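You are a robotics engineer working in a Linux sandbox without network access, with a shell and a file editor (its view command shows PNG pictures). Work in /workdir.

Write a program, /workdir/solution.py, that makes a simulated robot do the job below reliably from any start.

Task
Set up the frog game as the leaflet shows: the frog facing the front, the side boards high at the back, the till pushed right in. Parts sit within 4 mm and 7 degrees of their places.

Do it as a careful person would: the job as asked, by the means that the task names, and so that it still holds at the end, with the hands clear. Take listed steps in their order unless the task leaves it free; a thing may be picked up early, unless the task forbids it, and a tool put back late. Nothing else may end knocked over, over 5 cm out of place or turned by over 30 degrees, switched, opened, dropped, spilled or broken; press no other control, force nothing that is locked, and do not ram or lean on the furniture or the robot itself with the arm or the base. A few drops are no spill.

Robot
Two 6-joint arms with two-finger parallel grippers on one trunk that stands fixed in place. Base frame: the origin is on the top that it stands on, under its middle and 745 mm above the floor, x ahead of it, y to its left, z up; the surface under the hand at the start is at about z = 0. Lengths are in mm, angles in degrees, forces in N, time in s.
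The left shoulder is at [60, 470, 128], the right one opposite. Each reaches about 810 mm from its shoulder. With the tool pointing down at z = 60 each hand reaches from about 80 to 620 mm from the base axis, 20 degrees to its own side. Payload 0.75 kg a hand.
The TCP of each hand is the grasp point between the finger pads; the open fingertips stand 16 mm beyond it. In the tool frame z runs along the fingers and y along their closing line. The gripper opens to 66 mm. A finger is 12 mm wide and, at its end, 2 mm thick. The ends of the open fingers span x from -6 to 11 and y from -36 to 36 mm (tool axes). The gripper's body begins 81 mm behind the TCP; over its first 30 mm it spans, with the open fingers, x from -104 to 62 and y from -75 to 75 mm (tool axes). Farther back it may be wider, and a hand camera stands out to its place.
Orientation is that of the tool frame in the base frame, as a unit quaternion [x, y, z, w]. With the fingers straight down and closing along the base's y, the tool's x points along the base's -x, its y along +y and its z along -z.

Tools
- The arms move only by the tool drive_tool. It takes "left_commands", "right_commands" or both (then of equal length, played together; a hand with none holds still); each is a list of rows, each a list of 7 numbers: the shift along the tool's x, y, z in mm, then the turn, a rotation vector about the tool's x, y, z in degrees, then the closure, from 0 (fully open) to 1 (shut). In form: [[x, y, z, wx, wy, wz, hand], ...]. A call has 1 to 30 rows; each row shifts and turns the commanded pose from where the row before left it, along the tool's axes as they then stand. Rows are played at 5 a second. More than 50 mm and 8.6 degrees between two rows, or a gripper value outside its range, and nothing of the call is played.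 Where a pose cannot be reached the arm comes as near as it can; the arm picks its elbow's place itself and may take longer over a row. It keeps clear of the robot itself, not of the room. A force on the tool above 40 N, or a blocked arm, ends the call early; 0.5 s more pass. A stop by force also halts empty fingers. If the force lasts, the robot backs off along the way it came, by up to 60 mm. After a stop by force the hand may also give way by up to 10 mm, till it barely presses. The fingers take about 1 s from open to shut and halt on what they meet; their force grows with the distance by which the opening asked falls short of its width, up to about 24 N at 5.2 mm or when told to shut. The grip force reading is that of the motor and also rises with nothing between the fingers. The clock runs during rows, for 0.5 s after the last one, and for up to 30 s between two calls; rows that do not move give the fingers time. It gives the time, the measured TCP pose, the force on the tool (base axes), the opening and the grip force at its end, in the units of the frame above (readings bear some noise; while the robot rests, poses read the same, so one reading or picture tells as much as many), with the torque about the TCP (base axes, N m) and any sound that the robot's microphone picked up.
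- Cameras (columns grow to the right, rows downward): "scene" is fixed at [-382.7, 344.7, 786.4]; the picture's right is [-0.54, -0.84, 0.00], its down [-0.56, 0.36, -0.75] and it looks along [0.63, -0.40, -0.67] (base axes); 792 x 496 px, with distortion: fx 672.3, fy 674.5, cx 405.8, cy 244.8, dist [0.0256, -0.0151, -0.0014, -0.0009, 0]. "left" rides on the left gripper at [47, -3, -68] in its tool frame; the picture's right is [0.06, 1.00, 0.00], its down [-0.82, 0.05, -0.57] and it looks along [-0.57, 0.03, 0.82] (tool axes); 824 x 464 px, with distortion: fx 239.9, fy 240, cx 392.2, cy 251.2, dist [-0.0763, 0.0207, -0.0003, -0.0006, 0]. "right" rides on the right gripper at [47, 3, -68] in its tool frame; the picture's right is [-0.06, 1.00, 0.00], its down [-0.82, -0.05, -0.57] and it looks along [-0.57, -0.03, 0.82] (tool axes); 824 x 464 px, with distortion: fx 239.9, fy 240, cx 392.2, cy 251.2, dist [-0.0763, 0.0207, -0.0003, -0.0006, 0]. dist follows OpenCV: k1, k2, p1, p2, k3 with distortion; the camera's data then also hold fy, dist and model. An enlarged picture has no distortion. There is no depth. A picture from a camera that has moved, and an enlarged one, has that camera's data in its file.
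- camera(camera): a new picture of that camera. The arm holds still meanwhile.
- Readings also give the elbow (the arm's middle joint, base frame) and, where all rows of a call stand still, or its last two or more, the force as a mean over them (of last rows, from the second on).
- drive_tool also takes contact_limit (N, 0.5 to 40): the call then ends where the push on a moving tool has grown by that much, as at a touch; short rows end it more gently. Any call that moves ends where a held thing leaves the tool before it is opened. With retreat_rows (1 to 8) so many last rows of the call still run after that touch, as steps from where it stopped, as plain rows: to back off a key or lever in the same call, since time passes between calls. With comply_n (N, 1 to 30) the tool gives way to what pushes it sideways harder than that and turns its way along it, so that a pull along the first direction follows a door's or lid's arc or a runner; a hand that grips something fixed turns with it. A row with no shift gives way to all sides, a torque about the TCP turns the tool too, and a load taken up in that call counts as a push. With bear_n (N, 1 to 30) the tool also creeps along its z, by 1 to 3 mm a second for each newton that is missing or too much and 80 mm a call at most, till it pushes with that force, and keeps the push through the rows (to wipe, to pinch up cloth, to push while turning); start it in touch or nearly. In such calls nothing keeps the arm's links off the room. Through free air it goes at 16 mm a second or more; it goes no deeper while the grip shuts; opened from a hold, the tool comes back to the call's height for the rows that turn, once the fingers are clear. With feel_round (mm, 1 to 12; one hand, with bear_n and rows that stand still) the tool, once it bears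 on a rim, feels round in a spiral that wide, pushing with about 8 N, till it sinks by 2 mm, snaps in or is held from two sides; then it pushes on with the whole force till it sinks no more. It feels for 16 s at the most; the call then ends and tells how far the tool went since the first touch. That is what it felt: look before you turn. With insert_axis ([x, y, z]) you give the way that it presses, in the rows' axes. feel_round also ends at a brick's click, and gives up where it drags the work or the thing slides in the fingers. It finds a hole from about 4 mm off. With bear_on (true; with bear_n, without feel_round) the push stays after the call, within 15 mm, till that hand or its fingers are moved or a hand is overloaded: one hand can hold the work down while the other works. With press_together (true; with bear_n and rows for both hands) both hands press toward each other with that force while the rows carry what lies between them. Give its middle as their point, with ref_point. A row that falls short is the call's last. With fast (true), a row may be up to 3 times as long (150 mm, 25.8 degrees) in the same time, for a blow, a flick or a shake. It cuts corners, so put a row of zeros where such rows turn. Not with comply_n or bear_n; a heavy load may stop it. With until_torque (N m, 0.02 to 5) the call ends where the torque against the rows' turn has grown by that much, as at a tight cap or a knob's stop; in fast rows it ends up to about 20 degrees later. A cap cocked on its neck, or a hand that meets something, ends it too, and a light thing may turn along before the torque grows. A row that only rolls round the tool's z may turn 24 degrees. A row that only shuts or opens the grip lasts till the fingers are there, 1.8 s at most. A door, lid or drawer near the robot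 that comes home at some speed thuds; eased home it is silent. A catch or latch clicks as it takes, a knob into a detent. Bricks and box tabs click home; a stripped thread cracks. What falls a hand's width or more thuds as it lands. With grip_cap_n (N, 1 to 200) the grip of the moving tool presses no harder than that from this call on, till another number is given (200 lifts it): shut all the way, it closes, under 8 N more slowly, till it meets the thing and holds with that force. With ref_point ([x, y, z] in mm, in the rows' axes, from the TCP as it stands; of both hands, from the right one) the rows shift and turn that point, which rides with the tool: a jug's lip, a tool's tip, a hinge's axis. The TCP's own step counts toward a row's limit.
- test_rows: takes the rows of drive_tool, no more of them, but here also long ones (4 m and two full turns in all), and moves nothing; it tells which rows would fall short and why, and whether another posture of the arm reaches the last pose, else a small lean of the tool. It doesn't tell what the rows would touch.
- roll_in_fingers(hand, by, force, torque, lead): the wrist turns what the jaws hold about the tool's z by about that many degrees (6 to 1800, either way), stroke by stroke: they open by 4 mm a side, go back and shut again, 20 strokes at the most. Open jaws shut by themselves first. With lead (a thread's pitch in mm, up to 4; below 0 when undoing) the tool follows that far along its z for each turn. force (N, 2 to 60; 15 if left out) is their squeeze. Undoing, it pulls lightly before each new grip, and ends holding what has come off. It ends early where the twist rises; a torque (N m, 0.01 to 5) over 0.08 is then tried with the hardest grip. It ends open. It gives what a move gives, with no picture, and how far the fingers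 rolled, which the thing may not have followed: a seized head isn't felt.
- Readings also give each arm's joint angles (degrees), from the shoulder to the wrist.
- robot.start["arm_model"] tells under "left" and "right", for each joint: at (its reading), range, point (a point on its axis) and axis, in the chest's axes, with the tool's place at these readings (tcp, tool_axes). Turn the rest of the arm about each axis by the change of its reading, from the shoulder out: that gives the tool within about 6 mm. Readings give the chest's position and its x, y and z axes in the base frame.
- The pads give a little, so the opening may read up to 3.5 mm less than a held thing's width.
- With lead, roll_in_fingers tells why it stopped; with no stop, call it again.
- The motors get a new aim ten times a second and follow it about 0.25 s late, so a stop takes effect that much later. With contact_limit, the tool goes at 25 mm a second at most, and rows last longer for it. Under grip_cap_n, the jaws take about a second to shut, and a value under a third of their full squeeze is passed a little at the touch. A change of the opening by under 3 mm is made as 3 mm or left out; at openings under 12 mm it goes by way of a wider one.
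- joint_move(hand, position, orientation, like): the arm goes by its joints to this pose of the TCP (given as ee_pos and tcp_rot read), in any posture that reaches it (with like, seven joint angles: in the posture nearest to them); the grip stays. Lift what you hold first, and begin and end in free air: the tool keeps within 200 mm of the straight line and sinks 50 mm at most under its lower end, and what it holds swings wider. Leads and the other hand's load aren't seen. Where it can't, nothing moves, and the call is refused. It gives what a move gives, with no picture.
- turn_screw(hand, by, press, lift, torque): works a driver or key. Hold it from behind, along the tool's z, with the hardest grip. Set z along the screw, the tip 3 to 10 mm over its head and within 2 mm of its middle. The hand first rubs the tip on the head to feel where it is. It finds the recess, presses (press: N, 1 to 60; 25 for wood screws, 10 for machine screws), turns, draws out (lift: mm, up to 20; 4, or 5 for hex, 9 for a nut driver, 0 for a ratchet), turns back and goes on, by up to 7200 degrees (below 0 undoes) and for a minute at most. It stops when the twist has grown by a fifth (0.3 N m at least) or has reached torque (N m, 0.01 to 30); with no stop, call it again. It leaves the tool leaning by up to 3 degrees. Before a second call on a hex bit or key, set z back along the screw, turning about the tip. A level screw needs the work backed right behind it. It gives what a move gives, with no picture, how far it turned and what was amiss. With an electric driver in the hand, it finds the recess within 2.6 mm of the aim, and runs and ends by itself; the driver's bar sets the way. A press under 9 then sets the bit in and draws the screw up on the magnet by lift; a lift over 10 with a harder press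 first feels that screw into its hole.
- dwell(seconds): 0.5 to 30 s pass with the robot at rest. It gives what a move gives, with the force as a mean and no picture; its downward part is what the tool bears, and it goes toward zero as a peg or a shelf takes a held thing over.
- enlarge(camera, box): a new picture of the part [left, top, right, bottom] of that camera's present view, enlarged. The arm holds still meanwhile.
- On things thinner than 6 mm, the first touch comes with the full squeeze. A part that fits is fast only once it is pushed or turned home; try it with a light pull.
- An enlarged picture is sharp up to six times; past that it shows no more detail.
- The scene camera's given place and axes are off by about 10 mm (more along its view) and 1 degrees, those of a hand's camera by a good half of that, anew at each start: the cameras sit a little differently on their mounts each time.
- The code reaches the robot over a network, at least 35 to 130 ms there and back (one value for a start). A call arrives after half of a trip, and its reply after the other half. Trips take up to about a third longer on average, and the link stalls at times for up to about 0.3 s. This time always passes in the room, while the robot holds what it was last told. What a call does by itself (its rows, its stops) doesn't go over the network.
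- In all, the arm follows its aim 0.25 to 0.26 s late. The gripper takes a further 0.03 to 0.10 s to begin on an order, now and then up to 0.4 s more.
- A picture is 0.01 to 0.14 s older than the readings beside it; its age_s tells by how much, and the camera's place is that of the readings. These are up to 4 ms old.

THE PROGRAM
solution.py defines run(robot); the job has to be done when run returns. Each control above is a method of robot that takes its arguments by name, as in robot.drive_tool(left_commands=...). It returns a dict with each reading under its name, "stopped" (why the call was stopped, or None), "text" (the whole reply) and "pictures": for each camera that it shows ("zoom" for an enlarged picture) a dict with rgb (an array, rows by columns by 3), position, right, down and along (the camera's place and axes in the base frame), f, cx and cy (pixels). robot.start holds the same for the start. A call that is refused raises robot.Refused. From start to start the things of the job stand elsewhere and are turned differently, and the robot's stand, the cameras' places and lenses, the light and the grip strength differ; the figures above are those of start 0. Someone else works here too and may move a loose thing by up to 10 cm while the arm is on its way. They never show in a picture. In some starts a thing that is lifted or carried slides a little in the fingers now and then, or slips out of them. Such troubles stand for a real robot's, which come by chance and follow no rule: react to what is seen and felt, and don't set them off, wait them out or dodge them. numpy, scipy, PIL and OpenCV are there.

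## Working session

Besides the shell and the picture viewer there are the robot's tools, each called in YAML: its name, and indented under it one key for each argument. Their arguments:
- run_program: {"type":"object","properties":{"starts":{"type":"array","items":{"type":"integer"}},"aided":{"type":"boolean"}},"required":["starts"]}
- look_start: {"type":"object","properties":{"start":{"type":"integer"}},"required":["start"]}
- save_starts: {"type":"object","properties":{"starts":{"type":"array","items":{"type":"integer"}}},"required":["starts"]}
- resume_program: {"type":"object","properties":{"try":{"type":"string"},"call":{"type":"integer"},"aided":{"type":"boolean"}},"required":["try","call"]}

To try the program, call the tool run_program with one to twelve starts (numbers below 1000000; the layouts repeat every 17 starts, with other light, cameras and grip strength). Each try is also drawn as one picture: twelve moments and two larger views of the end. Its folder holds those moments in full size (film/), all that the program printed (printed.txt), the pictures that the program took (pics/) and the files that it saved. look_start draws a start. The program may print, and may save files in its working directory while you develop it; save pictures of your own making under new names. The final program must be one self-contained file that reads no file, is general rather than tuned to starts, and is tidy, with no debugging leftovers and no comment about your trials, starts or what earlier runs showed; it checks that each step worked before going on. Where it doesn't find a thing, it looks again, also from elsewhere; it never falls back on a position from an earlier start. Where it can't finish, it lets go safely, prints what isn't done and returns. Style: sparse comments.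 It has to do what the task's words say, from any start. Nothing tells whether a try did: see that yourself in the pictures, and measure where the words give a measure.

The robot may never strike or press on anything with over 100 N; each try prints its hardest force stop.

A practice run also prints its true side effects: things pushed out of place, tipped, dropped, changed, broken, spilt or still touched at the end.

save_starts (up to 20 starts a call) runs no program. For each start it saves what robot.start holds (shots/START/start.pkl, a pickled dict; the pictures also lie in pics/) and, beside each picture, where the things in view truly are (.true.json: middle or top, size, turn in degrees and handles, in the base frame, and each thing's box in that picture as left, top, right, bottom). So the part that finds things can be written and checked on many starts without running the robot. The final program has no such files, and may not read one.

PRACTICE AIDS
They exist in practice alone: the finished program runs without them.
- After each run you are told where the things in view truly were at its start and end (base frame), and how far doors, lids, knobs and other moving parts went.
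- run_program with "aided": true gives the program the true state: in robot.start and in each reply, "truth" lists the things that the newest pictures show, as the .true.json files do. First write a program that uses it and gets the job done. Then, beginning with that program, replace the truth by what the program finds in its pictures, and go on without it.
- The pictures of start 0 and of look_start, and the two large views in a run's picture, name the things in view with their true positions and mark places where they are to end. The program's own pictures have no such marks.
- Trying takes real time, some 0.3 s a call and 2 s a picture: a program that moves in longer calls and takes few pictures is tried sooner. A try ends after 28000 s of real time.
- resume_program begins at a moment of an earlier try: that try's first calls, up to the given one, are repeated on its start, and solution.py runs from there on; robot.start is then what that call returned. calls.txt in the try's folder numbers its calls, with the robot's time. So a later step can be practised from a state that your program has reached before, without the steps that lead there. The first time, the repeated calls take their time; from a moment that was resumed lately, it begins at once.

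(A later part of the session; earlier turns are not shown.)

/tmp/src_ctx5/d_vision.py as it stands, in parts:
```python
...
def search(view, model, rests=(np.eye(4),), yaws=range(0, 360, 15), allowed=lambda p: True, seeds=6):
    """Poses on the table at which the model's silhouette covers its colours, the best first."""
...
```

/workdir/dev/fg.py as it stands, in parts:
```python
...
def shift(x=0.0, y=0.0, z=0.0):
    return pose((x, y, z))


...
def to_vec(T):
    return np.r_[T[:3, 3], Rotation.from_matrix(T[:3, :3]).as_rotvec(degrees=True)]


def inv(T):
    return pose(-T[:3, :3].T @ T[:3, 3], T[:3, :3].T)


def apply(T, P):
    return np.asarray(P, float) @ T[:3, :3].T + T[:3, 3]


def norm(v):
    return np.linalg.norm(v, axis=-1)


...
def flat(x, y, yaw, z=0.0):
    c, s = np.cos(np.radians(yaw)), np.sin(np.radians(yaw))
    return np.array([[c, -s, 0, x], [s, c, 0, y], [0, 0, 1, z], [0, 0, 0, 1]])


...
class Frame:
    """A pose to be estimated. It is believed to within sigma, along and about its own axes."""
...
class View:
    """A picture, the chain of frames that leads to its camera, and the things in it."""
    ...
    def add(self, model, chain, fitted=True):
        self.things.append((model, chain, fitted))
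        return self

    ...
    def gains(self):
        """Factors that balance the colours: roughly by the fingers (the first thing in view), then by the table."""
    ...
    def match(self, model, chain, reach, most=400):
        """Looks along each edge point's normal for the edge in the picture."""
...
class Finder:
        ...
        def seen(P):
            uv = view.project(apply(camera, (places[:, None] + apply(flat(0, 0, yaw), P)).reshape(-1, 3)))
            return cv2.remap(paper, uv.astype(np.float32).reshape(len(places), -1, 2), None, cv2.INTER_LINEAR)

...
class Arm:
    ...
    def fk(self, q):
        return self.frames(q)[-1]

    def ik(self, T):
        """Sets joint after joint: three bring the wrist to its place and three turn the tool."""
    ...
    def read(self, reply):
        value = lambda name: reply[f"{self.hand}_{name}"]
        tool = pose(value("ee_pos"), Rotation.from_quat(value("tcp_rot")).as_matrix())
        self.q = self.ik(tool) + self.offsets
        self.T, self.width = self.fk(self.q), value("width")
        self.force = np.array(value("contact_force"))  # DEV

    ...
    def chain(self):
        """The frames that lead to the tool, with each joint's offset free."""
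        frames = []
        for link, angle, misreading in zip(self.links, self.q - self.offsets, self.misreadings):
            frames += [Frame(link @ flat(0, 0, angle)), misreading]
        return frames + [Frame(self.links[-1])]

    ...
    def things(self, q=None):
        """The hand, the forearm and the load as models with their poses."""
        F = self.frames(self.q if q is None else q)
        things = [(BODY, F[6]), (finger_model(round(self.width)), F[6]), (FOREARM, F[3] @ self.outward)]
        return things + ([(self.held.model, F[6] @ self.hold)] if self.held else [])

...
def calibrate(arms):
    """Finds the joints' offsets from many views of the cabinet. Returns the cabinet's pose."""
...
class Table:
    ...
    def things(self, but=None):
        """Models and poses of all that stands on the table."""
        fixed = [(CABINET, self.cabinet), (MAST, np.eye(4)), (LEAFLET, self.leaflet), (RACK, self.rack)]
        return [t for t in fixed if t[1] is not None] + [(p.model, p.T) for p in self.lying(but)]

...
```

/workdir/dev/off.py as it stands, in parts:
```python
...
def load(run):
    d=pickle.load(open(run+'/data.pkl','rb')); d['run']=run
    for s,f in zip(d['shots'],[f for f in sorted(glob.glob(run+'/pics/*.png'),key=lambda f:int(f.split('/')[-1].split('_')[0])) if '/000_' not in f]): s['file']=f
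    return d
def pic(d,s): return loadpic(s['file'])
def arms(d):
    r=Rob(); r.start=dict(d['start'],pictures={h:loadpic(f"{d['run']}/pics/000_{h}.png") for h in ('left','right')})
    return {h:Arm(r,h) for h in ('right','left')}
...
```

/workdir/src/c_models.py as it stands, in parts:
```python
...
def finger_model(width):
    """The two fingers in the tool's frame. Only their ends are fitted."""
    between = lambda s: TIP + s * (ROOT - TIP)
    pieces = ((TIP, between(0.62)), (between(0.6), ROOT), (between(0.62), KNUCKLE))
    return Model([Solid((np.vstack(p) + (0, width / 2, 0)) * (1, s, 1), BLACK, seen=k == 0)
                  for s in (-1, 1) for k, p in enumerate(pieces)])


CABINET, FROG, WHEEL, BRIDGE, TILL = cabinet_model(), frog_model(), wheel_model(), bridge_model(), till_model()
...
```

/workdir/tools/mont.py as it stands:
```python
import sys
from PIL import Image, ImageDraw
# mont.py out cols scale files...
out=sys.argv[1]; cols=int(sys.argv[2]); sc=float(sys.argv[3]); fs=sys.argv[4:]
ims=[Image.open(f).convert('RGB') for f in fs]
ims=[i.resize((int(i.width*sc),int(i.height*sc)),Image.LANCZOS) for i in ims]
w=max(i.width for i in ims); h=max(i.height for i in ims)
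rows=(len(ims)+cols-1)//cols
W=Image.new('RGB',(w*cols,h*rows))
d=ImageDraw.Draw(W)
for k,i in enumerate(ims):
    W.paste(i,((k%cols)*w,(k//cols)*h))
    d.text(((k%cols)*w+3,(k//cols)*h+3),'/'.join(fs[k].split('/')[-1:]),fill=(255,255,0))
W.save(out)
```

View /tmp/m.png

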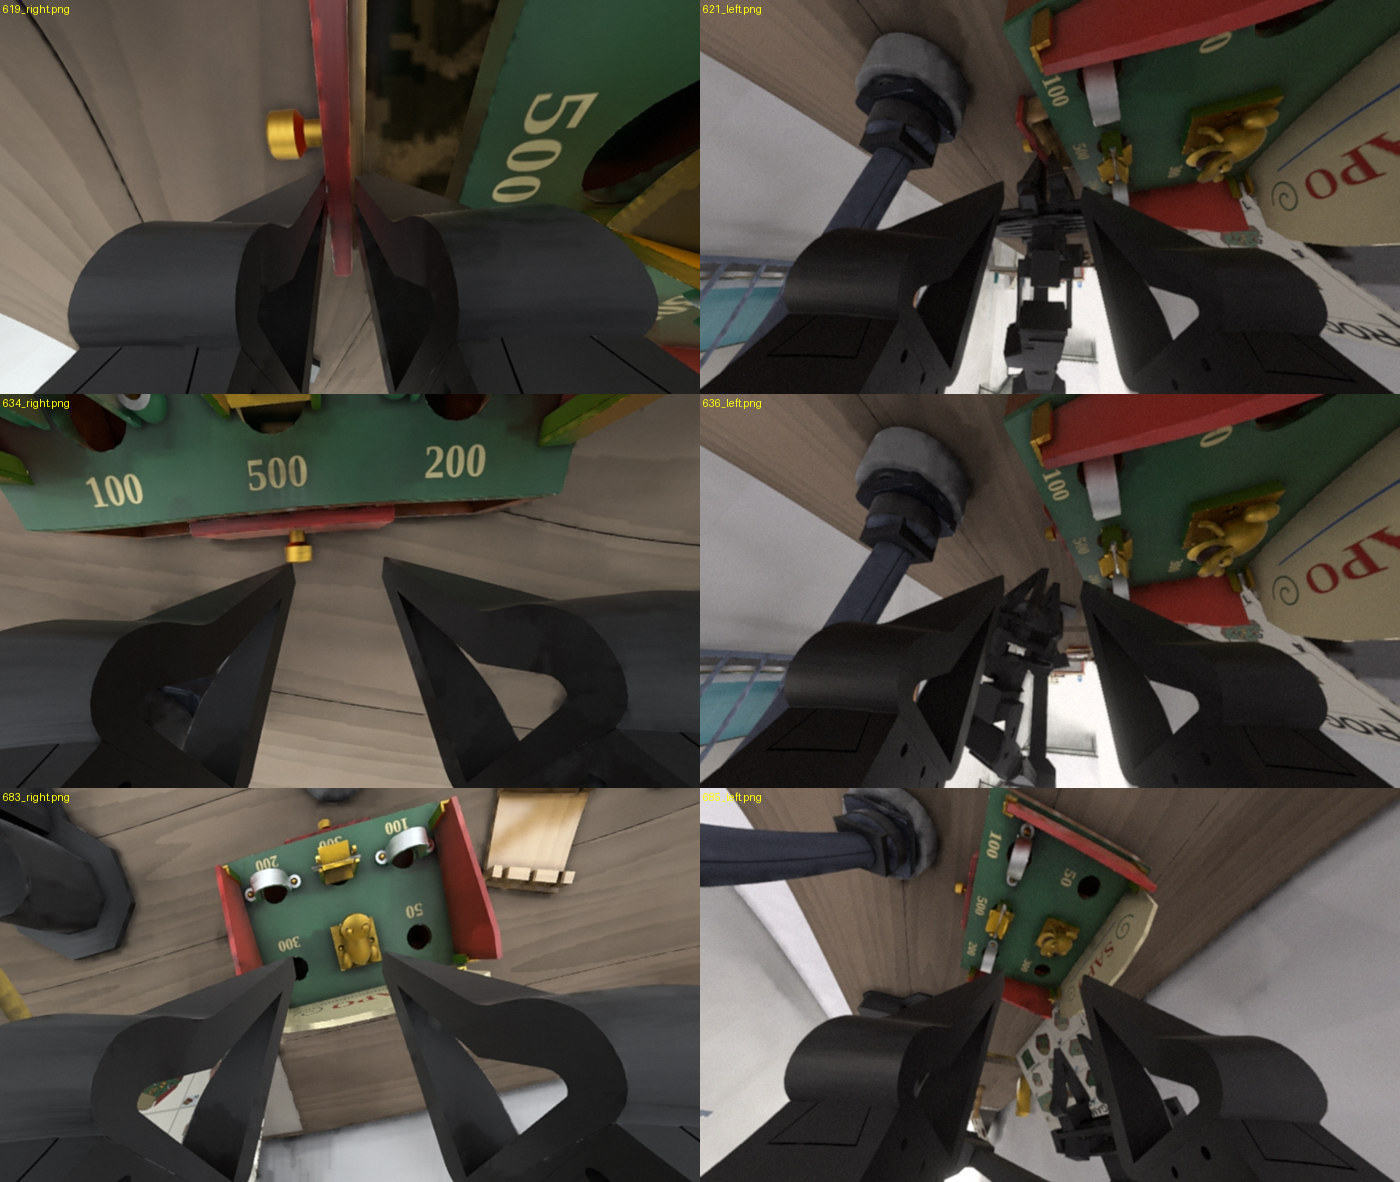

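```bash
cd /workdir/dev && cat > pushstat.py <<'E'
import glob,pickle,re,numpy as np
from vz import *
for run in sorted(glob.glob('/workdir/runs/03[046]_*')):
    L=open(run+'/log.txt').read().split('\n'); d=pickle.load(open(run+'/data.pkl','rb')); out=[]
    def truth(n):
        for s in d['shots']:
            if s['n']>=n:
                c=[t for t in s['truth'] if 'cabinet' in t['name']]; t=[t for t in s['truth'] if 'till' in t['name']]
                if c and t: return apply(inv(flat(*c[0]['centre'][:2],c[0]['yaw'])),t[0]['centre'])[:2].round(1),round(t[0]['yaw']-c[0]['yaw'],1)
    for i,l in enumerate(L):
        if l.startswith('pushed'):
            n=[int(x.split()[1]) for x in L[i:i+5] if x.startswith('   [')]
            f=re.findall(r'\[(.*?)\]',l); out.append(('short',l.split()[-1],'F',np.round(np.array(f[1].split(),float)),truth(n[0]) if n else ''))
        if l.startswith('sits till'): out.append(np.array(re.findall(r'\[(.*?)\]',l)[0].split(),float)[[1,4]].round(1))
    print(run[-12:],*[' '.join(map(str,o)) for o in out],'end',truth(d['shots'][-4]['n']))
E
python pushstat.py | sed 's/np.float64//g; s/array//g'
```

```text
030_start515 short -2.16 F [-2. -6.  1.] (([  0.3, -82.1]), 0.0) -0.2 -0.1 end (([  0.3, -82.1]), 0.0)
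030_start516 short -1.06 F [-3. -5.  1.] (([  1.4, -82.3]), 0.0) 0.3 0.4 end (([  1.4, -82.3]), 0.0)
030_start517 short -1.54 F [-2. -6.  1.] (([  0.9, -81.3]), 0.0) -0.2 -0.2 end (([  0.9, -81.3]), 0.0)
030_start519 short -1.34 F [-3. -5.  0.] (([  1.5, -82.4]), 0.0) 0.1 0.6 end (([  1.5, -82.4]), 0.0)
030_start524 short -0.88 F [-3. -6.  2.] (([  0.9, -82.3]), 0.0) 0.4 0.3 end (([  0.9, -82.3]), 0.0)
030_start525 short -1.48 F [-2. -7.  1.] (([  0.3, -82.1]), 0.0) 0.4 0.6 end (([  0.3, -82.1]), 0.0)
030_start526 short -1.7 F [-0. -6.  1.] (([  1.7, -82.5]), 1.0) short -0.3 F [-2. -4.  2.] (([  1.9, -81.6]), 0.0) 0.6 0.5 end (([  1.9, -81.6]), 0.0)
030_start527 short -1.66 F [-4. -7.  1.] (([  0.3, -82.1]), 0.0) -0.0 0.0 end (([  0.3, -82.1]), 0.0)
030_start528 short -1.0 F [-4. -7.  1.] (([  1. , -81.4]), 0.0) 0.1 0.2 end (([  1. , -81.4]), 0.0)
030_start532 -6.5 -74.5 short -2.04 F [-3. -3.  0.] (([  0.3, -82.1]), 0.0) -0.3 -0.4 end (([  0.3, -82.1]), 0.0)
030_start546 short -0.54 F [-4. -7.  0.] (([  1. , -81.4]), 0.0) 0.9 0.8 end (([  1. , -81.4]), 0.0)
030_start547 short -0.92 F [-2. -7.  2.] (([  0.3, -81.5]), 0.0) 0.1 0.3 end (([ -1.5, -84. ]), -1.0)
034_start800 short -1.19 F [-2. -6.  1.] (([ -0.4, -81.9]), 0.0) 0.2 0.2 end (([ -0.4, -81.9]), 0.0)
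034_start801 -47.9 -67.6 short -1.19 F [-3. -7.  1.] (([  0.6, -82.3]), 0.0) 0.4 0.4 end (([  0.6, -82.3]), 0.0)
034_start802 short -1.52 F [-2. -7.  2.] (([  0.1, -82.5]), 0.0) -0.3 0.0 end (([ -1.4, -84. ]), -1.0)
034_start803 short -1.91 F [-4. -7.  1.] (([  0.1, -82.5]), 0.0) -0.0 0.0 end (([  0.1, -82.5]), 0.0)
034_start804 short -1.42 F [-2. -6.  1.] (([  0.3, -82.1]), 0.0) -0.4 -0.3 end (([  0.3, -82.1]), 0.0)
034_start805 short -1.36 F [-3. -6.  2.] (([  1. , -81.4]), 0.0) 0.3 2.5 short 0.03 F [-3. -5.  1.] (([  1. , -81.4]), 0.0) -0.0 0.3 end (([  1. , -81.4]), 0.0)
034_start806 short -1.7 F [-2. -4.  1.] (([  0.6, -82.2]), 0.0) -0.0 0.1 end (([  0.6, -82.2]), 0.0)
034_start807 short -1.14 F [-4.  5. -2.] (([  0.1, -81.6]), 0.0) 0.2 0.3 end (([  0.1, -81.6]), 0.0)
034_start808 short -1.82 F [-2. -5.  1.] (([  0.5, -82.2]), 0.0) 0.5 0.6 end (([  0.5, -82.2]), 0.0)
034_start809 short -1.06 F [-2. -5.  1.] (([  0.6, -82.2]), 0.0) 0.3 0.4 end (([  0.6, -82.2]), 0.0)
034_start810 short -2.04 F [-2. -6.  2.] (([  1.4, -81.9]), 0.0) 0.2 0.3 end (([  1.4, -81.9]), 0.0)
034_start811 short -1.16 F [-1. -7.  1.] (([  1.4, -82.3]), 0.0) 0.3 0.3 end (([  1.4, -82.3]), 0.0)
036_start813 short -1.23 F [-3. -7.  0.] (([  0.9, -82.3]), 0.0) 0.4 0.4 end (([  0.9, -82.3]), 0.0)
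036_start830 short -1.22 F [-3. -4.  2.] (([  1.7, -82.1]), 0.0) 0.4 0.4 end (([ -0.1, -82.6]), 0.0)
```

```bash
cd /workdir/dev && for r in 034_start802 030_start547; do python - $r <<'E'
import sys,re
from vz import *
run='/workdir/runs/'+sys.argv[1]; d=pickle.load(open(run+'/data.pkl','rb')); L=open(run+'/log.txt').read().split('\n')
i=max(k for k,l in enumerate(L) if l.startswith('pushed'))
S={s['n']:s for s in d['shots']}
for l in L[i:]:
    if l.startswith('===== inspect'): break
    if l.startswith('   ['):
        s=S.get(int(l.split()[1])); c=[t for t in s['truth'] if 'cabinet' in t['name']]; t=[t for t in s['truth'] if 'till' in t['name']]
        if c and t and s['hand']=='left': print('    ',s['n'],c[0]['centre'],c[0]['yaw'],c[0]['tilt'],apply(inv(flat(*c[0]['centre'][:2],c[0]['yaw'])),t[0]['centre']).round(1),round(t[0]['yaw']-c[0]['yaw'],1))
    elif l.startswith(('post','turned')): print(l[:140])
E
done; grep -c "^post" /workdir/runs/03[046]_*/log.txt | sed 's/.*runs.//; s/.log.txt//' | tr '\n' ' '
cat > mover.py <<'E'
import glob,pickle,re,numpy as np
for run in sorted(glob.glob('/workdir/runs/0[23][0-9]_*')):
    if run.split('/')[-1][:3] in('032','033'): continue
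    try: d=pickle.load(open(run+'/data.pkl','rb')); L=open(run+'/log.txt').read()
    except Exception: continue
    for m in re.finditer(r'\[ (\d+) refit \].*\nTROUBLE the (.*) is not where it was',L.replace('\n\n','\n')):
        n=int(m[1]); key=m[2].split()[-1]
        P=[(s['n'],*t['centre'][:2],t['yaw']) for s in d['shots'] for t in (s['truth'] or []) if key in t['name'] and 'cabinet' not in t['name'] and s['n']<n+25]
        if key!='bridge' and P: print(run[-12:],m[2],n,round(float(np.hypot(P[-1][1]-P[0][1],P[-1][2]-P[0][2]))),P[-1][3]-P[0][3])
E
python mover.py
```

```text
     586 [260.0, -51.0, 48.0] -76.0 0 [  0.1 -82.5  31. ] 0.0
     597 [260.0, -51.0, 48.0] -76.0 0 [  0.1 -82.5  31. ] 0.0
post 14.8 -22
     605 [251.0, -48.0, 48.0] -80.0 0 [ -0.5 -83.2  31. ] 0.0
turned -7 [246.17 -49.76] -80.76 [ 7.4  6.  -5.7] [ 3.9  -3.44 -1.91]
     610 [239.0, -42.0, 48.0] -85.0 0 [ -1.3 -83.2  31. ] -1.0
turned -7 [235.2  -43.62] -86.01 [ 0.3 -5.6 -5.2] [ 2.96 -2.91 -2.75]
     615 [235.0, -39.0, 48.0] -87.0 0 [ -1.4 -84.   31. ] -1.0
turned -3 [230.64 -40.96] -87.9 [ 0.8 -8.1 -3.5] [ 3.41 -3.28 -3.22]
     622 [235.0, -39.0, 48.0] -87.0 0 [ -1.4 -84.   31. ] -1.0
     598 [258.0, -51.0, 48.0] -76.0 0 [  0.3 -81.5  31. ] 0.0
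     609 [258.0, -51.0, 48.0] -76.0 0 [  0.3 -81.5  31. ] 0.0
post 15.0 -22
     617 [250.0, -48.0, 48.0] -80.0 0 [ -0.3 -82.2  31. ] 0.0
turned -7 [248.13 -51.18] -81.18 [ 7.2  5.2 -3.9] [ 6.57 -4.   -0.08]
     622 [241.0, -43.0, 48.0] -84.0 0 [ -1.8 -84.3  31. ] -1.0
turned -7 [237.72 -45.57] -85.58 [  1.4 -10.9  -2.2] [ 8.81 -5.49 -0.78]
     627 [229.0, -36.0, 48.0] -89.0 0 [ -1.5 -84.   31. ] -1.0
turned -6 [226.78 -39.22] -90.68 [ 0.3 -7.9 -5. ] [ 4.38 -3.64 -1.88]
     634 [229.0, -36.0, 48.0] -89.0 0 [ -1.5 -84.   31. ] -1.0
030_start515:1 030_start516:1 030_start517:1 030_start519:1 030_start524:1 030_start525:1 030_start526:1 030_start527:1 030_start528:1 030_start532:1 030_start546:1 030_start547:2 034_start800:1 034_start801:1 034_start802:2 034_start803:1 034_start804:1 034_start805:1 034_start806:1 034_start807:1 034_start808:1 034_start809:1 034_start810:1 034_start811:1 036_start813:1 036_start830:2 022_start360 till 565 0 0.0
022_start360 till 636 0 0.0
022_start396 till 467 0 0.0
022_start396 till 490 0 0.0
022_start396 till 513 0 0.0
023_start501 till 478 69 4.0
023_start508 till 446 260 49.0
023_start509 till 952 0 0.0
023_start509 till 1009 104 0.0
024_start520 frog 81 60 3.0
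024_start531 paddle wheel 108 84 0.0
026_start516 till 465 0 0.0
026_start516 till 546 144 1.0
026_start517 frog 88 60 -1.0
026_start518 till 526 73 2.0
034_start801 till 565 77 -1.0
034_start806 paddle wheel 136 56 0.0
034_start808 frog 101 97 -6.0
034_start810 frog 97 85 7.0
036_start830 paddle wheel 145 91 0.0
```

```bash
cd /workdir/dev && cat > calmove.py <<'E'
"""replays logged calibrations with the cabinet elsewhere in the first views"""
from off import *
import re
rng=np.random.default_rng(int(sys.argv[1]))
for run in sorted(glob.glob('/workdir/runs/034_*'))[int(sys.argv[1])::2]:
    d=load(run); L=open(run+'/log.txt').read(); last=int(re.search(r'\[ (\d+) survey',L)[1])
    for size in (0,35,55,55):
        A=arms(d); Q={h:[s for s in d['shots'] if s['hand']==h and s['n']<last] for h in A}
        a=rng.uniform(0,6.28); D=shift(size*np.cos(a),size*np.sin(a)); seen=[0]
        for h,arm in A.items():
            arm.anchor=lambda:0; arm.go=arm.grip=lambda *a:0
            def look(arm=arm,h=h):
                s=Q[h].pop(0); q=s['q']; o=d['offsets'][h]
                if h=='right' and s['T'][1,3]>-290 and seen[0]<2:
                    seen[0]+=1; q=arm.ik(D@arm.fk(q+o))-o
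                arm.q=q+arm.offsets; arm.T=arm.fk(arm.q); arm.width=s['width']
                v=View(pic(d,s),[Frame(arm.T,(.7,.15)),Frame(arm.mount.T)]); v.add(finger_model(arm.width),v.chain[:1],False)
                if len(arm.gains)<10: arm.gains.append(v.gains())
                v.rgb*=np.median(arm.gains,0); return v
            arm.look=look
        F=[]; f0=fg.fit
        def spy(views,*a,**k): r=f0(views,*a,**k); F[:]=[views,r]; return r
        fg.fit=spy
        try:
            calibrate([A['right'],A['left']]); views,met=F
            sl=np.array([to_vec(v.chain[-2].T) for v in views])
            sh=[(v.match(CABINET,v.things[1][1],2)[3]>0.15).mean() for v in views]
            res=f"err {max(np.abs(A[h].offsets-d['offsets'][h]).max() for h in A):.2f} n {len(views)} met {met[CABINET][0]:.2f} least {min(sh):.2f} slack {norm(sl[:,:3]).max():.1f} {norm(sl[:,3:]).max():.2f}"
        except (Trouble,IndexError) as t: res=str(t)
        fg.fit=f0
        print(run[-3:],size,res,flush=True)
E
(timeout 560 python calmove.py 0 > /tmp/c0.txt 2>&1 &) ; timeout 560 python calmove.py 1 > /tmp/c1.txt 2>&1; sleep 5; cat /tmp/c0.txt /tmp/c1.txt
```

```text
800 0 err 0.01 n 12 met 0.94 least 0.88 slack 0.3 0.06
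800 35 err 0.04 n 11 met 0.83 least 0.07 slack 0.3 0.06
800 55 the right camera could not be calibrated
800 55 the right camera could not be calibrated
802 0 err 0.02 n 12 met 0.93 least 0.90 slack 0.4 0.07
802 35 err 0.07 n 11 met 0.86 least 0.05 slack 0.4 0.07
802 55 the right camera could not be calibrated
802 55 the right camera could not be calibrated
804 0 err 0.05 n 12 met 0.94 least 0.95 slack 0.4 0.07
804 35 err 0.23 n 12 met 0.84 least 0.10 slack 0.4 0.06
804 55 the right camera could not be calibrated
804 55 the right camera could not be calibrated
806 0 err 0.02 n 12 met 0.93 least 0.95 slack 0.4 0.07
806 35 err 0.11 n 11 met 0.83 least 0.08 slack 0.4 0.07
806 55 err 0.23 n 10 met 0.81 least 0.04 slack 0.3 0.07
806 55 err 0.58 n 9 met 0.80 least 0.04 slack 0.3 0.08
808 0 err 0.02 n 12 met 0.93 least 0.94 slack 0.3 0.05
808 35 err 0.06 n 12 met 0.87 least 0.04 slack 0.3 0.06
808 55 the right camera could not be calibrated
808 55 the right camera could not be calibrated
810 0 err 0.05 n 12 met 0.94 least 0.94 slack 0.4 0.06
810 35 err 0.25 n 10 met 0.80 least 0.04 slack 0.3 0.05
810 55 the right camera could not be calibrated
801 0 err 0.02 n 12 met 0.93 least 0.94 slack 0.4 0.07
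801 35 err 0.01 n 12 met 0.84 least 0.05 slack 0.4 0.07
801 55 the right camera could not be calibrated
801 55 the right camera could not be calibrated
803 0 err 0.02 n 12 met 0.92 least 0.95 slack 0.3 0.06
803 35 err 0.02 n 12 met 0.83 least 0.05 slack 0.3 0.05
803 55 the right camera could not be calibrated
803 55 the right camera could not be calibrated
805 0 err 0.02 n 12 met 0.91 least 0.93 slack 0.4 0.08
805 35 err 4.28 n 11 met 0.56 least 0.08 slack 0.2 0.07
805 55 the right camera could not be calibrated
805 55 the right camera could not be calibrated
807 0 err 0.03 n 12 met 0.92 least 0.96 slack 0.3 0.07
807 35 err 0.02 n 12 met 0.82 least 0.06 slack 0.3 0.07
807 55 the right camera could not be calibrated
807 55 the right camera could not be calibrated
809 0 err 0.02 n 12 met 0.93 least 0.96 slack 0.3 0.07
809 35 err 0.06 n 12 met 0.84 least 0.02 slack 0.3 0.08
809 55 the right camera could not be calibrated
809 55 the right camera could not be calibrated
811 0 err 0.03 n 12 met 0.93 least 0.93 slack 0.3 0.06
811 35 err 0.22 n 12 met 0.88 least 0.38 slack 0.3 0.07
811 55 the right camera could not be calibrated
811 55 the right camera could not be calibrated
```

```bash
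cd /workdir && python - <<'E'
L=[l.split() for l in open('runs/037_start824/calls.txt')]
print([(l[0],l[1]) for l in L if l[3]=='joint_move'])
L=[l.split() for l in open('runs/037_start833/calls.txt')]
print([(l[0],l[1]) for i,l in enumerate(L) if l[3]=='dwell' and L[i-1][3]=='dwell'])
E
python - <<'E'
import glob,json
fs=sorted(glob.glob('/workdir/runs/037_start824/pics/*.json'))
print(' '.join(f.split('/')[-1][:5]+str([round(x) for x in json.load(open(f))['position']]).replace(' ','') for f in fs if 'right' in f and 120<int(f.split('/')[-1][:3])))
E
```

```text
[('1', '1.0'), ('12', '15.8'), ('100', '195.3'), ('127', '251.4'), ('151', '299.6')]
[('200', '350.5')]
121_r[427,-247,133] 138_r[330,-284,308] 142_r[390,-129,309] 148_r[437,-244,159] 152_r[435,-242,130] 169_r[428,-316,309] 173_r[330,-183,310] 178_r[462,-238,159] 181_r[459,-239,128] 196_r[408,-303,309] 200_r[378,-139,310] 205_r[469,-128,122] 208_r[471,-131,92] 219_r[230,0,163] 227_r[232,3,126] 232_r[231,3,115] 237_r[232,3,111] 243_r[231,4,152] 255_r[222,-498,156] 258_r[226,-502,125] 269_r[86,-69,218] 274_r[85,-73,186] 279_r[86,-74,173] 284_r[86,-74,166] 289_r[87,-75,161] 296_r[87,-74,198] 306_r[323,-503,167] 310_r[324,-497,137] 320_r[131,-38,210] 328_r[130,-37,179] 333_r[130,-36,166] 338_r[130,-39,161] 345_r[131,-38,201] 354_r[124,-357,175] 357_r[122,-361,145] 368_r[119,-193,219] 376_r[122,-194,188] 382_r[123,-189,186] 388_r[123,-189,176] 393_r[122,-188,170] 398_r[122,-188,168] 404_r[123,-187,207] 427_r[61,-164,253] 435_r[61,-164,253] 441_r[61,-164,253] 446_r[61,-164,253] 454_r[61,-164,253] 459_r[61,-164,253] 465_r[61,-164,253] 488_r[400,-122,300] 493_r[400,-122,300] 510_r[112,-204,223] 517_r[116,-205,192] 522_r[116,-206,192] 527_r[116,-206,176] 532_r[120,-206,176] 540_r[115,-206,162] 545_r[113,-206,140] 551_r[111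,-206,179] 574_r[213,-169,235] 582_r[213,-169,233] 588_r[213,-169,233] 593_r[213,-169,233] 601_r[213,-169,233] 606_r[213,-169,232] 612_r[213,-169,232] 619_r[227,-292,168] 625_r[231,-292,135] 639_r[53,-201,231] 648_r[72,-220,159] 654_r[95,-236,159] 661_r[93,-237,228] 670_r[263,-419,158] 674_r[264,-416,127] 684_r[13,-196,137] 692_r[18,-204,101] 697_r[34,-204,102] 702_r[36,-209,100] 707_r[44,-197,103] 712_r[72,-193,100] 726_r[79,-137,174] 741_r[80,-141,174] 753_r[81,-139,173] 768_r[79,-139,174] 782_r[81,-162,314] 786_r[81,-162,314] 790_r[81,-162,314] 794_r[81,-161,314] 798_r[81,-161,314] 802_r[81,-161,314] 806_r[81,-161,314]
```

View /workdir/runs/037_start824/film.png

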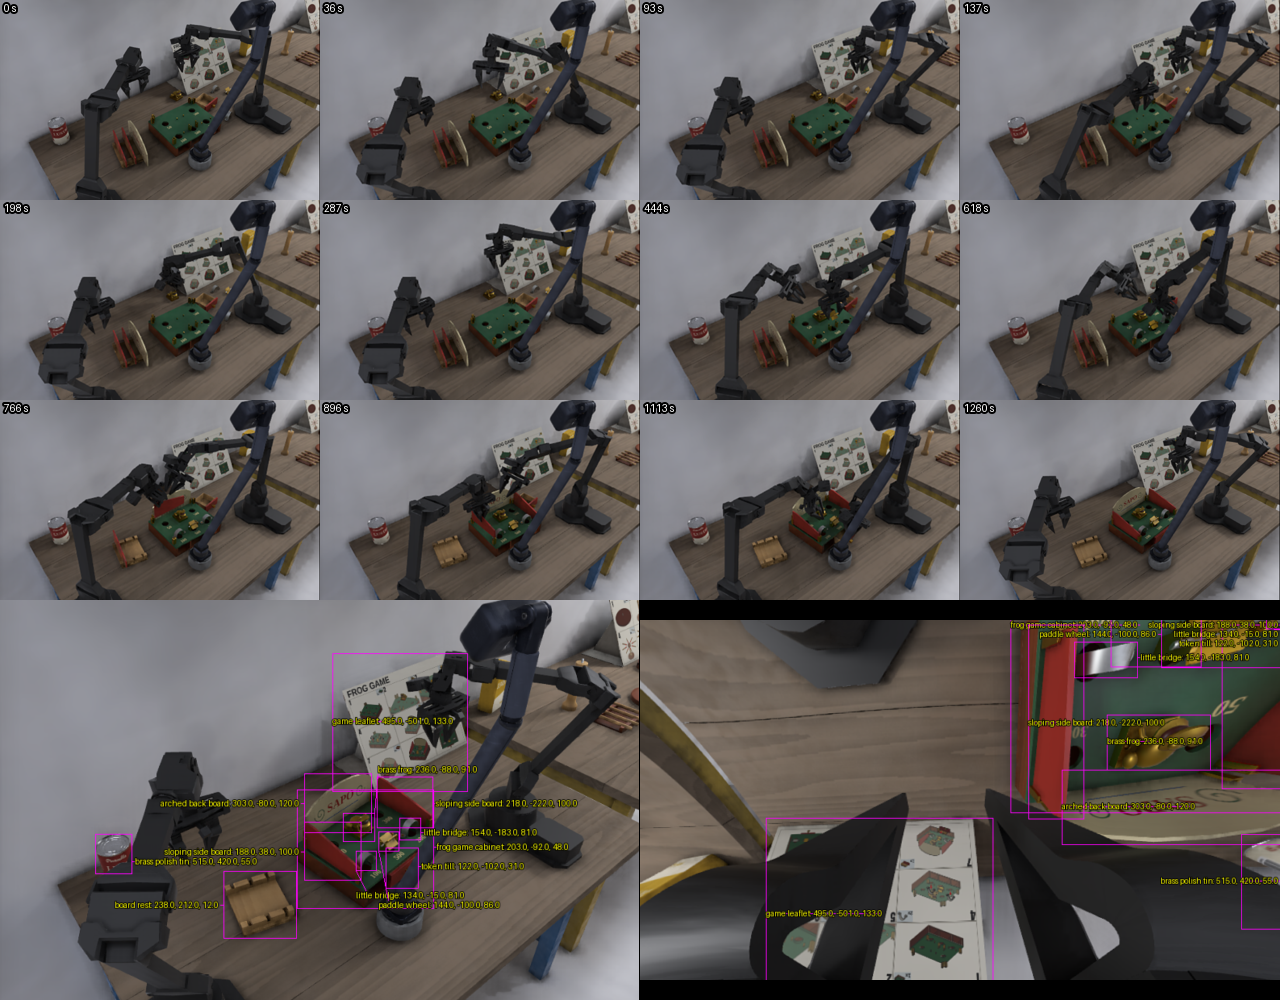

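```bash
cd /workdir && R=runs/037_start824/pics; sed -n '92,103p;120,130p;143,155p' runs/037_start824/calls.txt | cut -d' ' -f1,2,4 | tr '\n' ';'; python tools/mont.py /tmp/m.png 2 0.85 $R/121_right.png $R/152_right.png $R/178_right.png $R/181_right.png $R/196_right.png $R/208_right.png
```

```text
92 184.1 dwell;93 184.3 camera;94 186.7 drive_tool;95 187.8 dwell;96 187.9 camera;97 190.4 drive_tool;98 192.6 drive_tool;99 194.5 drive_tool;100 195.3 joint_move;101 196.9 dwell;102 198.5 dwell;103 201.5 drive_tool;120 240.1 camera;121 242.6 drive_tool;122 243.7 dwell;123 243.8 camera;124 246.0 drive_tool;125 248.2 drive_tool;126 250.7 drive_tool;127 251.4 joint_move;128 253.0 dwell;129 254.6 dwell;130 256.8 drive_tool;143 286.6 test_rows;144 291.8 drive_tool;145 292.9 dwell;146 293.0 camera;147 295.5 drive_tool;148 296.6 dwell;149 296.7 camera;150 298.8 drive_tool;151 299.6 joint_move;152 301.2 dwell;153 302.8 dwell;154 304.8 drive_tool;155 307.2 drive_tool;
```

View /tmp/m.png

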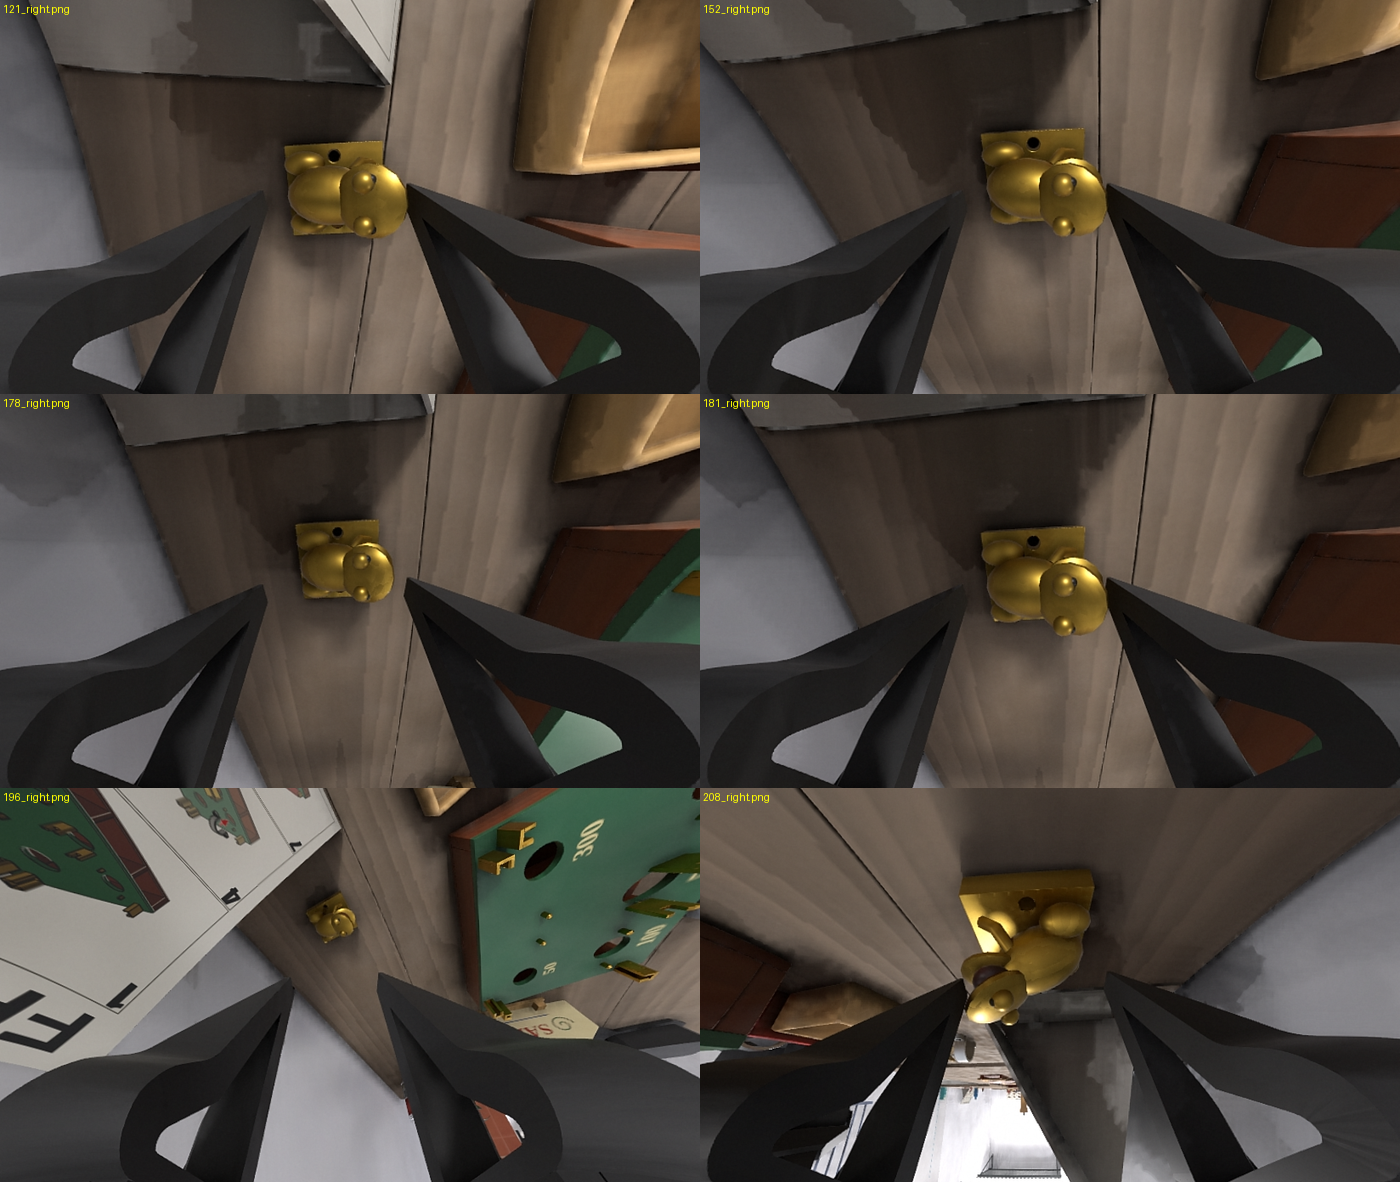

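```bash
cd /workdir && cat > solution.py <<'E'
def run(robot):
    print(robot.start["text"][:1500])
    print([(t["name"], t["centre"], t["yaw"], t["tilt"]) for t in robot.start.get("truth", [])])
    robot.camera(camera="right")
    robot.camera(camera="scene")
    robot.enlarge(camera="scene", box=[330, 90, 630, 290])
E
```

```text
(no output)
```

resume_program:
  try: "037_start824"
  call: 150
  aided: true

```text
start 824: the program ran to its end; ended at 299 s after 3 calls; force stops 1, the hardest at 50 N; side effects: none; picture: runs/038_start824/film.png
truly, at the start (base frame, mm): frog game cabinet middle [186.0, -78.0, 48.0], turned -92.0 degrees; arched back board middle [229.0, 171.0, 66.0], turned -14.0 degrees; sloping side board middle [248.0, 252.0, 46.0], turned -14.0 degrees; little bridge middle [115.0, -328.0, 19.0], turned -73.0 degrees; sloping side board middle [238.0, 212.0, 46.0], turned -14.0 degrees; little bridge middle [326.0, -455.0, 19.0], turned -90.0 degrees; brass frog middle [422.0, -231.0, 29.0], turned -83.0 degrees; paddle wheel middle [267.0, -502.0, 15.0], turned 5.0 degrees; token till middle [262.0, -310.0, 21.0], turned -80.0 degrees; board rest middle [238.0, 212.0, 12.0], turned -104.0 degrees; game leaflet middle [495.0, -501.0, 133.0], turned -90.0 degrees; brass polish tin middle [515.0, 420.0, 55.0], turned -80.0 degrees
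truly, at the end (base frame, mm): frog game cabinet middle [186.0, -78.0, 48.0], turned -92.0 degrees; arched back board middle [229.0, 171.0, 66.0], turned -14.0 degrees; sloping side board middle [248.0, 252.0, 46.0], turned -14.0 degrees; little bridge middle [115.0, -328.0, 19.0], turned -73.0 degrees; sloping side board middle [238.0, 212.0, 46.0], turned -14.0 degrees; little bridge middle [326.0, -455.0, 19.0], turned -90.0 degrees; brass frog middle [459.0, -206.0, 29.0], turned -92.0 degrees; paddle wheel middle [267.0, -502.0, 15.0], turned 5.0 degrees; token till middle [262.0, -310.0, 21.0], turned -80.0 degrees; board rest middle [238.0, 212.0, 12.0], turned -104.0 degrees; game leaflet middle [495.0, -501.0, 133.0], turned -90.0 degrees; brass polish tin middle [515.0, 420.0, 55.0], turned -80.0 degrees
t: 298.8
left_ee_pos: [219.8, 339.4, 237.8]
left_tcp_rot: [0.012, 0.999, -0.018, -0.037]
left_contact_force: [-0.7, 0.4, 1.3]
left_moment: [0.01, 0.01, -0.01]
left_width: 65.9
left_finger_force: 0.2
left_joint angles: [35.3, -27.5, 0.0, 114.6, 4.1, 95.2, 34.2]
left_elbow: [-9.9, 519.0, 422.1]
right_ee_pos: [461.6, -202.1, 50.8]
right_tcp_rot: [0.711, -0.698, 0.055, 0.06]
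right_contact_force: [-0.4, -0.7, 3.8]
right_moment: [0.15, 0.04, -0.01]
right_width: 65.9
right_finger_force: 0.0
right_joint angles: [36.7, 34.2, 0.0, 74.2, -7.5, 77.6, -52.4]
right_elbow: [235.0, -340.2, 343.0]
right joints allow a turn about the tool's z of: [220.0, -120.0]
chest position: [-0.0, -0.0, 128.1]
chest axes: [[1.0, 0.0001, 0.0001], [-0.0001, 1.0, 0.0], [-0.0001, 0.0, 1.0]]
stops so far: 1, the hardest at 50 N
stopped in row 7 (right hand): the force on the tool passed its limit at 50 N (the readings are from after the stop); the commanded pose is now the measured one
[('frog game cabinet', [186.0, -78.0, 48.0], -92.0, 0), ('arched back board', [229.0, 171.0, 66.0], -14.0, 0), ('sloping side board', [248.0, 252.0, 46.0], -14.0, 0), ('little bridge', [115.0, -328.0, 19.0], -73.0, 0), ('sloping side board', [238.0, 212.0, 46.0], -14.0, 0), ('little bridge', [326.0, -455.0, 19.0], -90.0, 0), ('brass frog', [459.0, -206.0, 29.0], -92.0, 0), ('paddle wheel', [267.0, -502.0, 15.0], 5.0, 90), ('token till', [262.0, -310.0, 21.0], -80.0, 0), ('board rest', [238.0, 212.0, 12.0], -104.0, 0), ('game leaflet', [495.0, -501.0, 133.0], -90.0, 0), ('brass polish tin', [515.0, 420.0, 55.0], -80.0, 0)]
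```

```bash
cd /workdir && cp dev/bak/final2.py solution.py && ls runs/038_start824/pics && python tools/mont.py /tmp/m.png 2 1 $(ls runs/038_start824/pics/*.png | grep -v "/000")
```

```text
184_right.json
184_right.png
185_scene.json
185_scene.png
186_zoom.json
186_zoom.png
```

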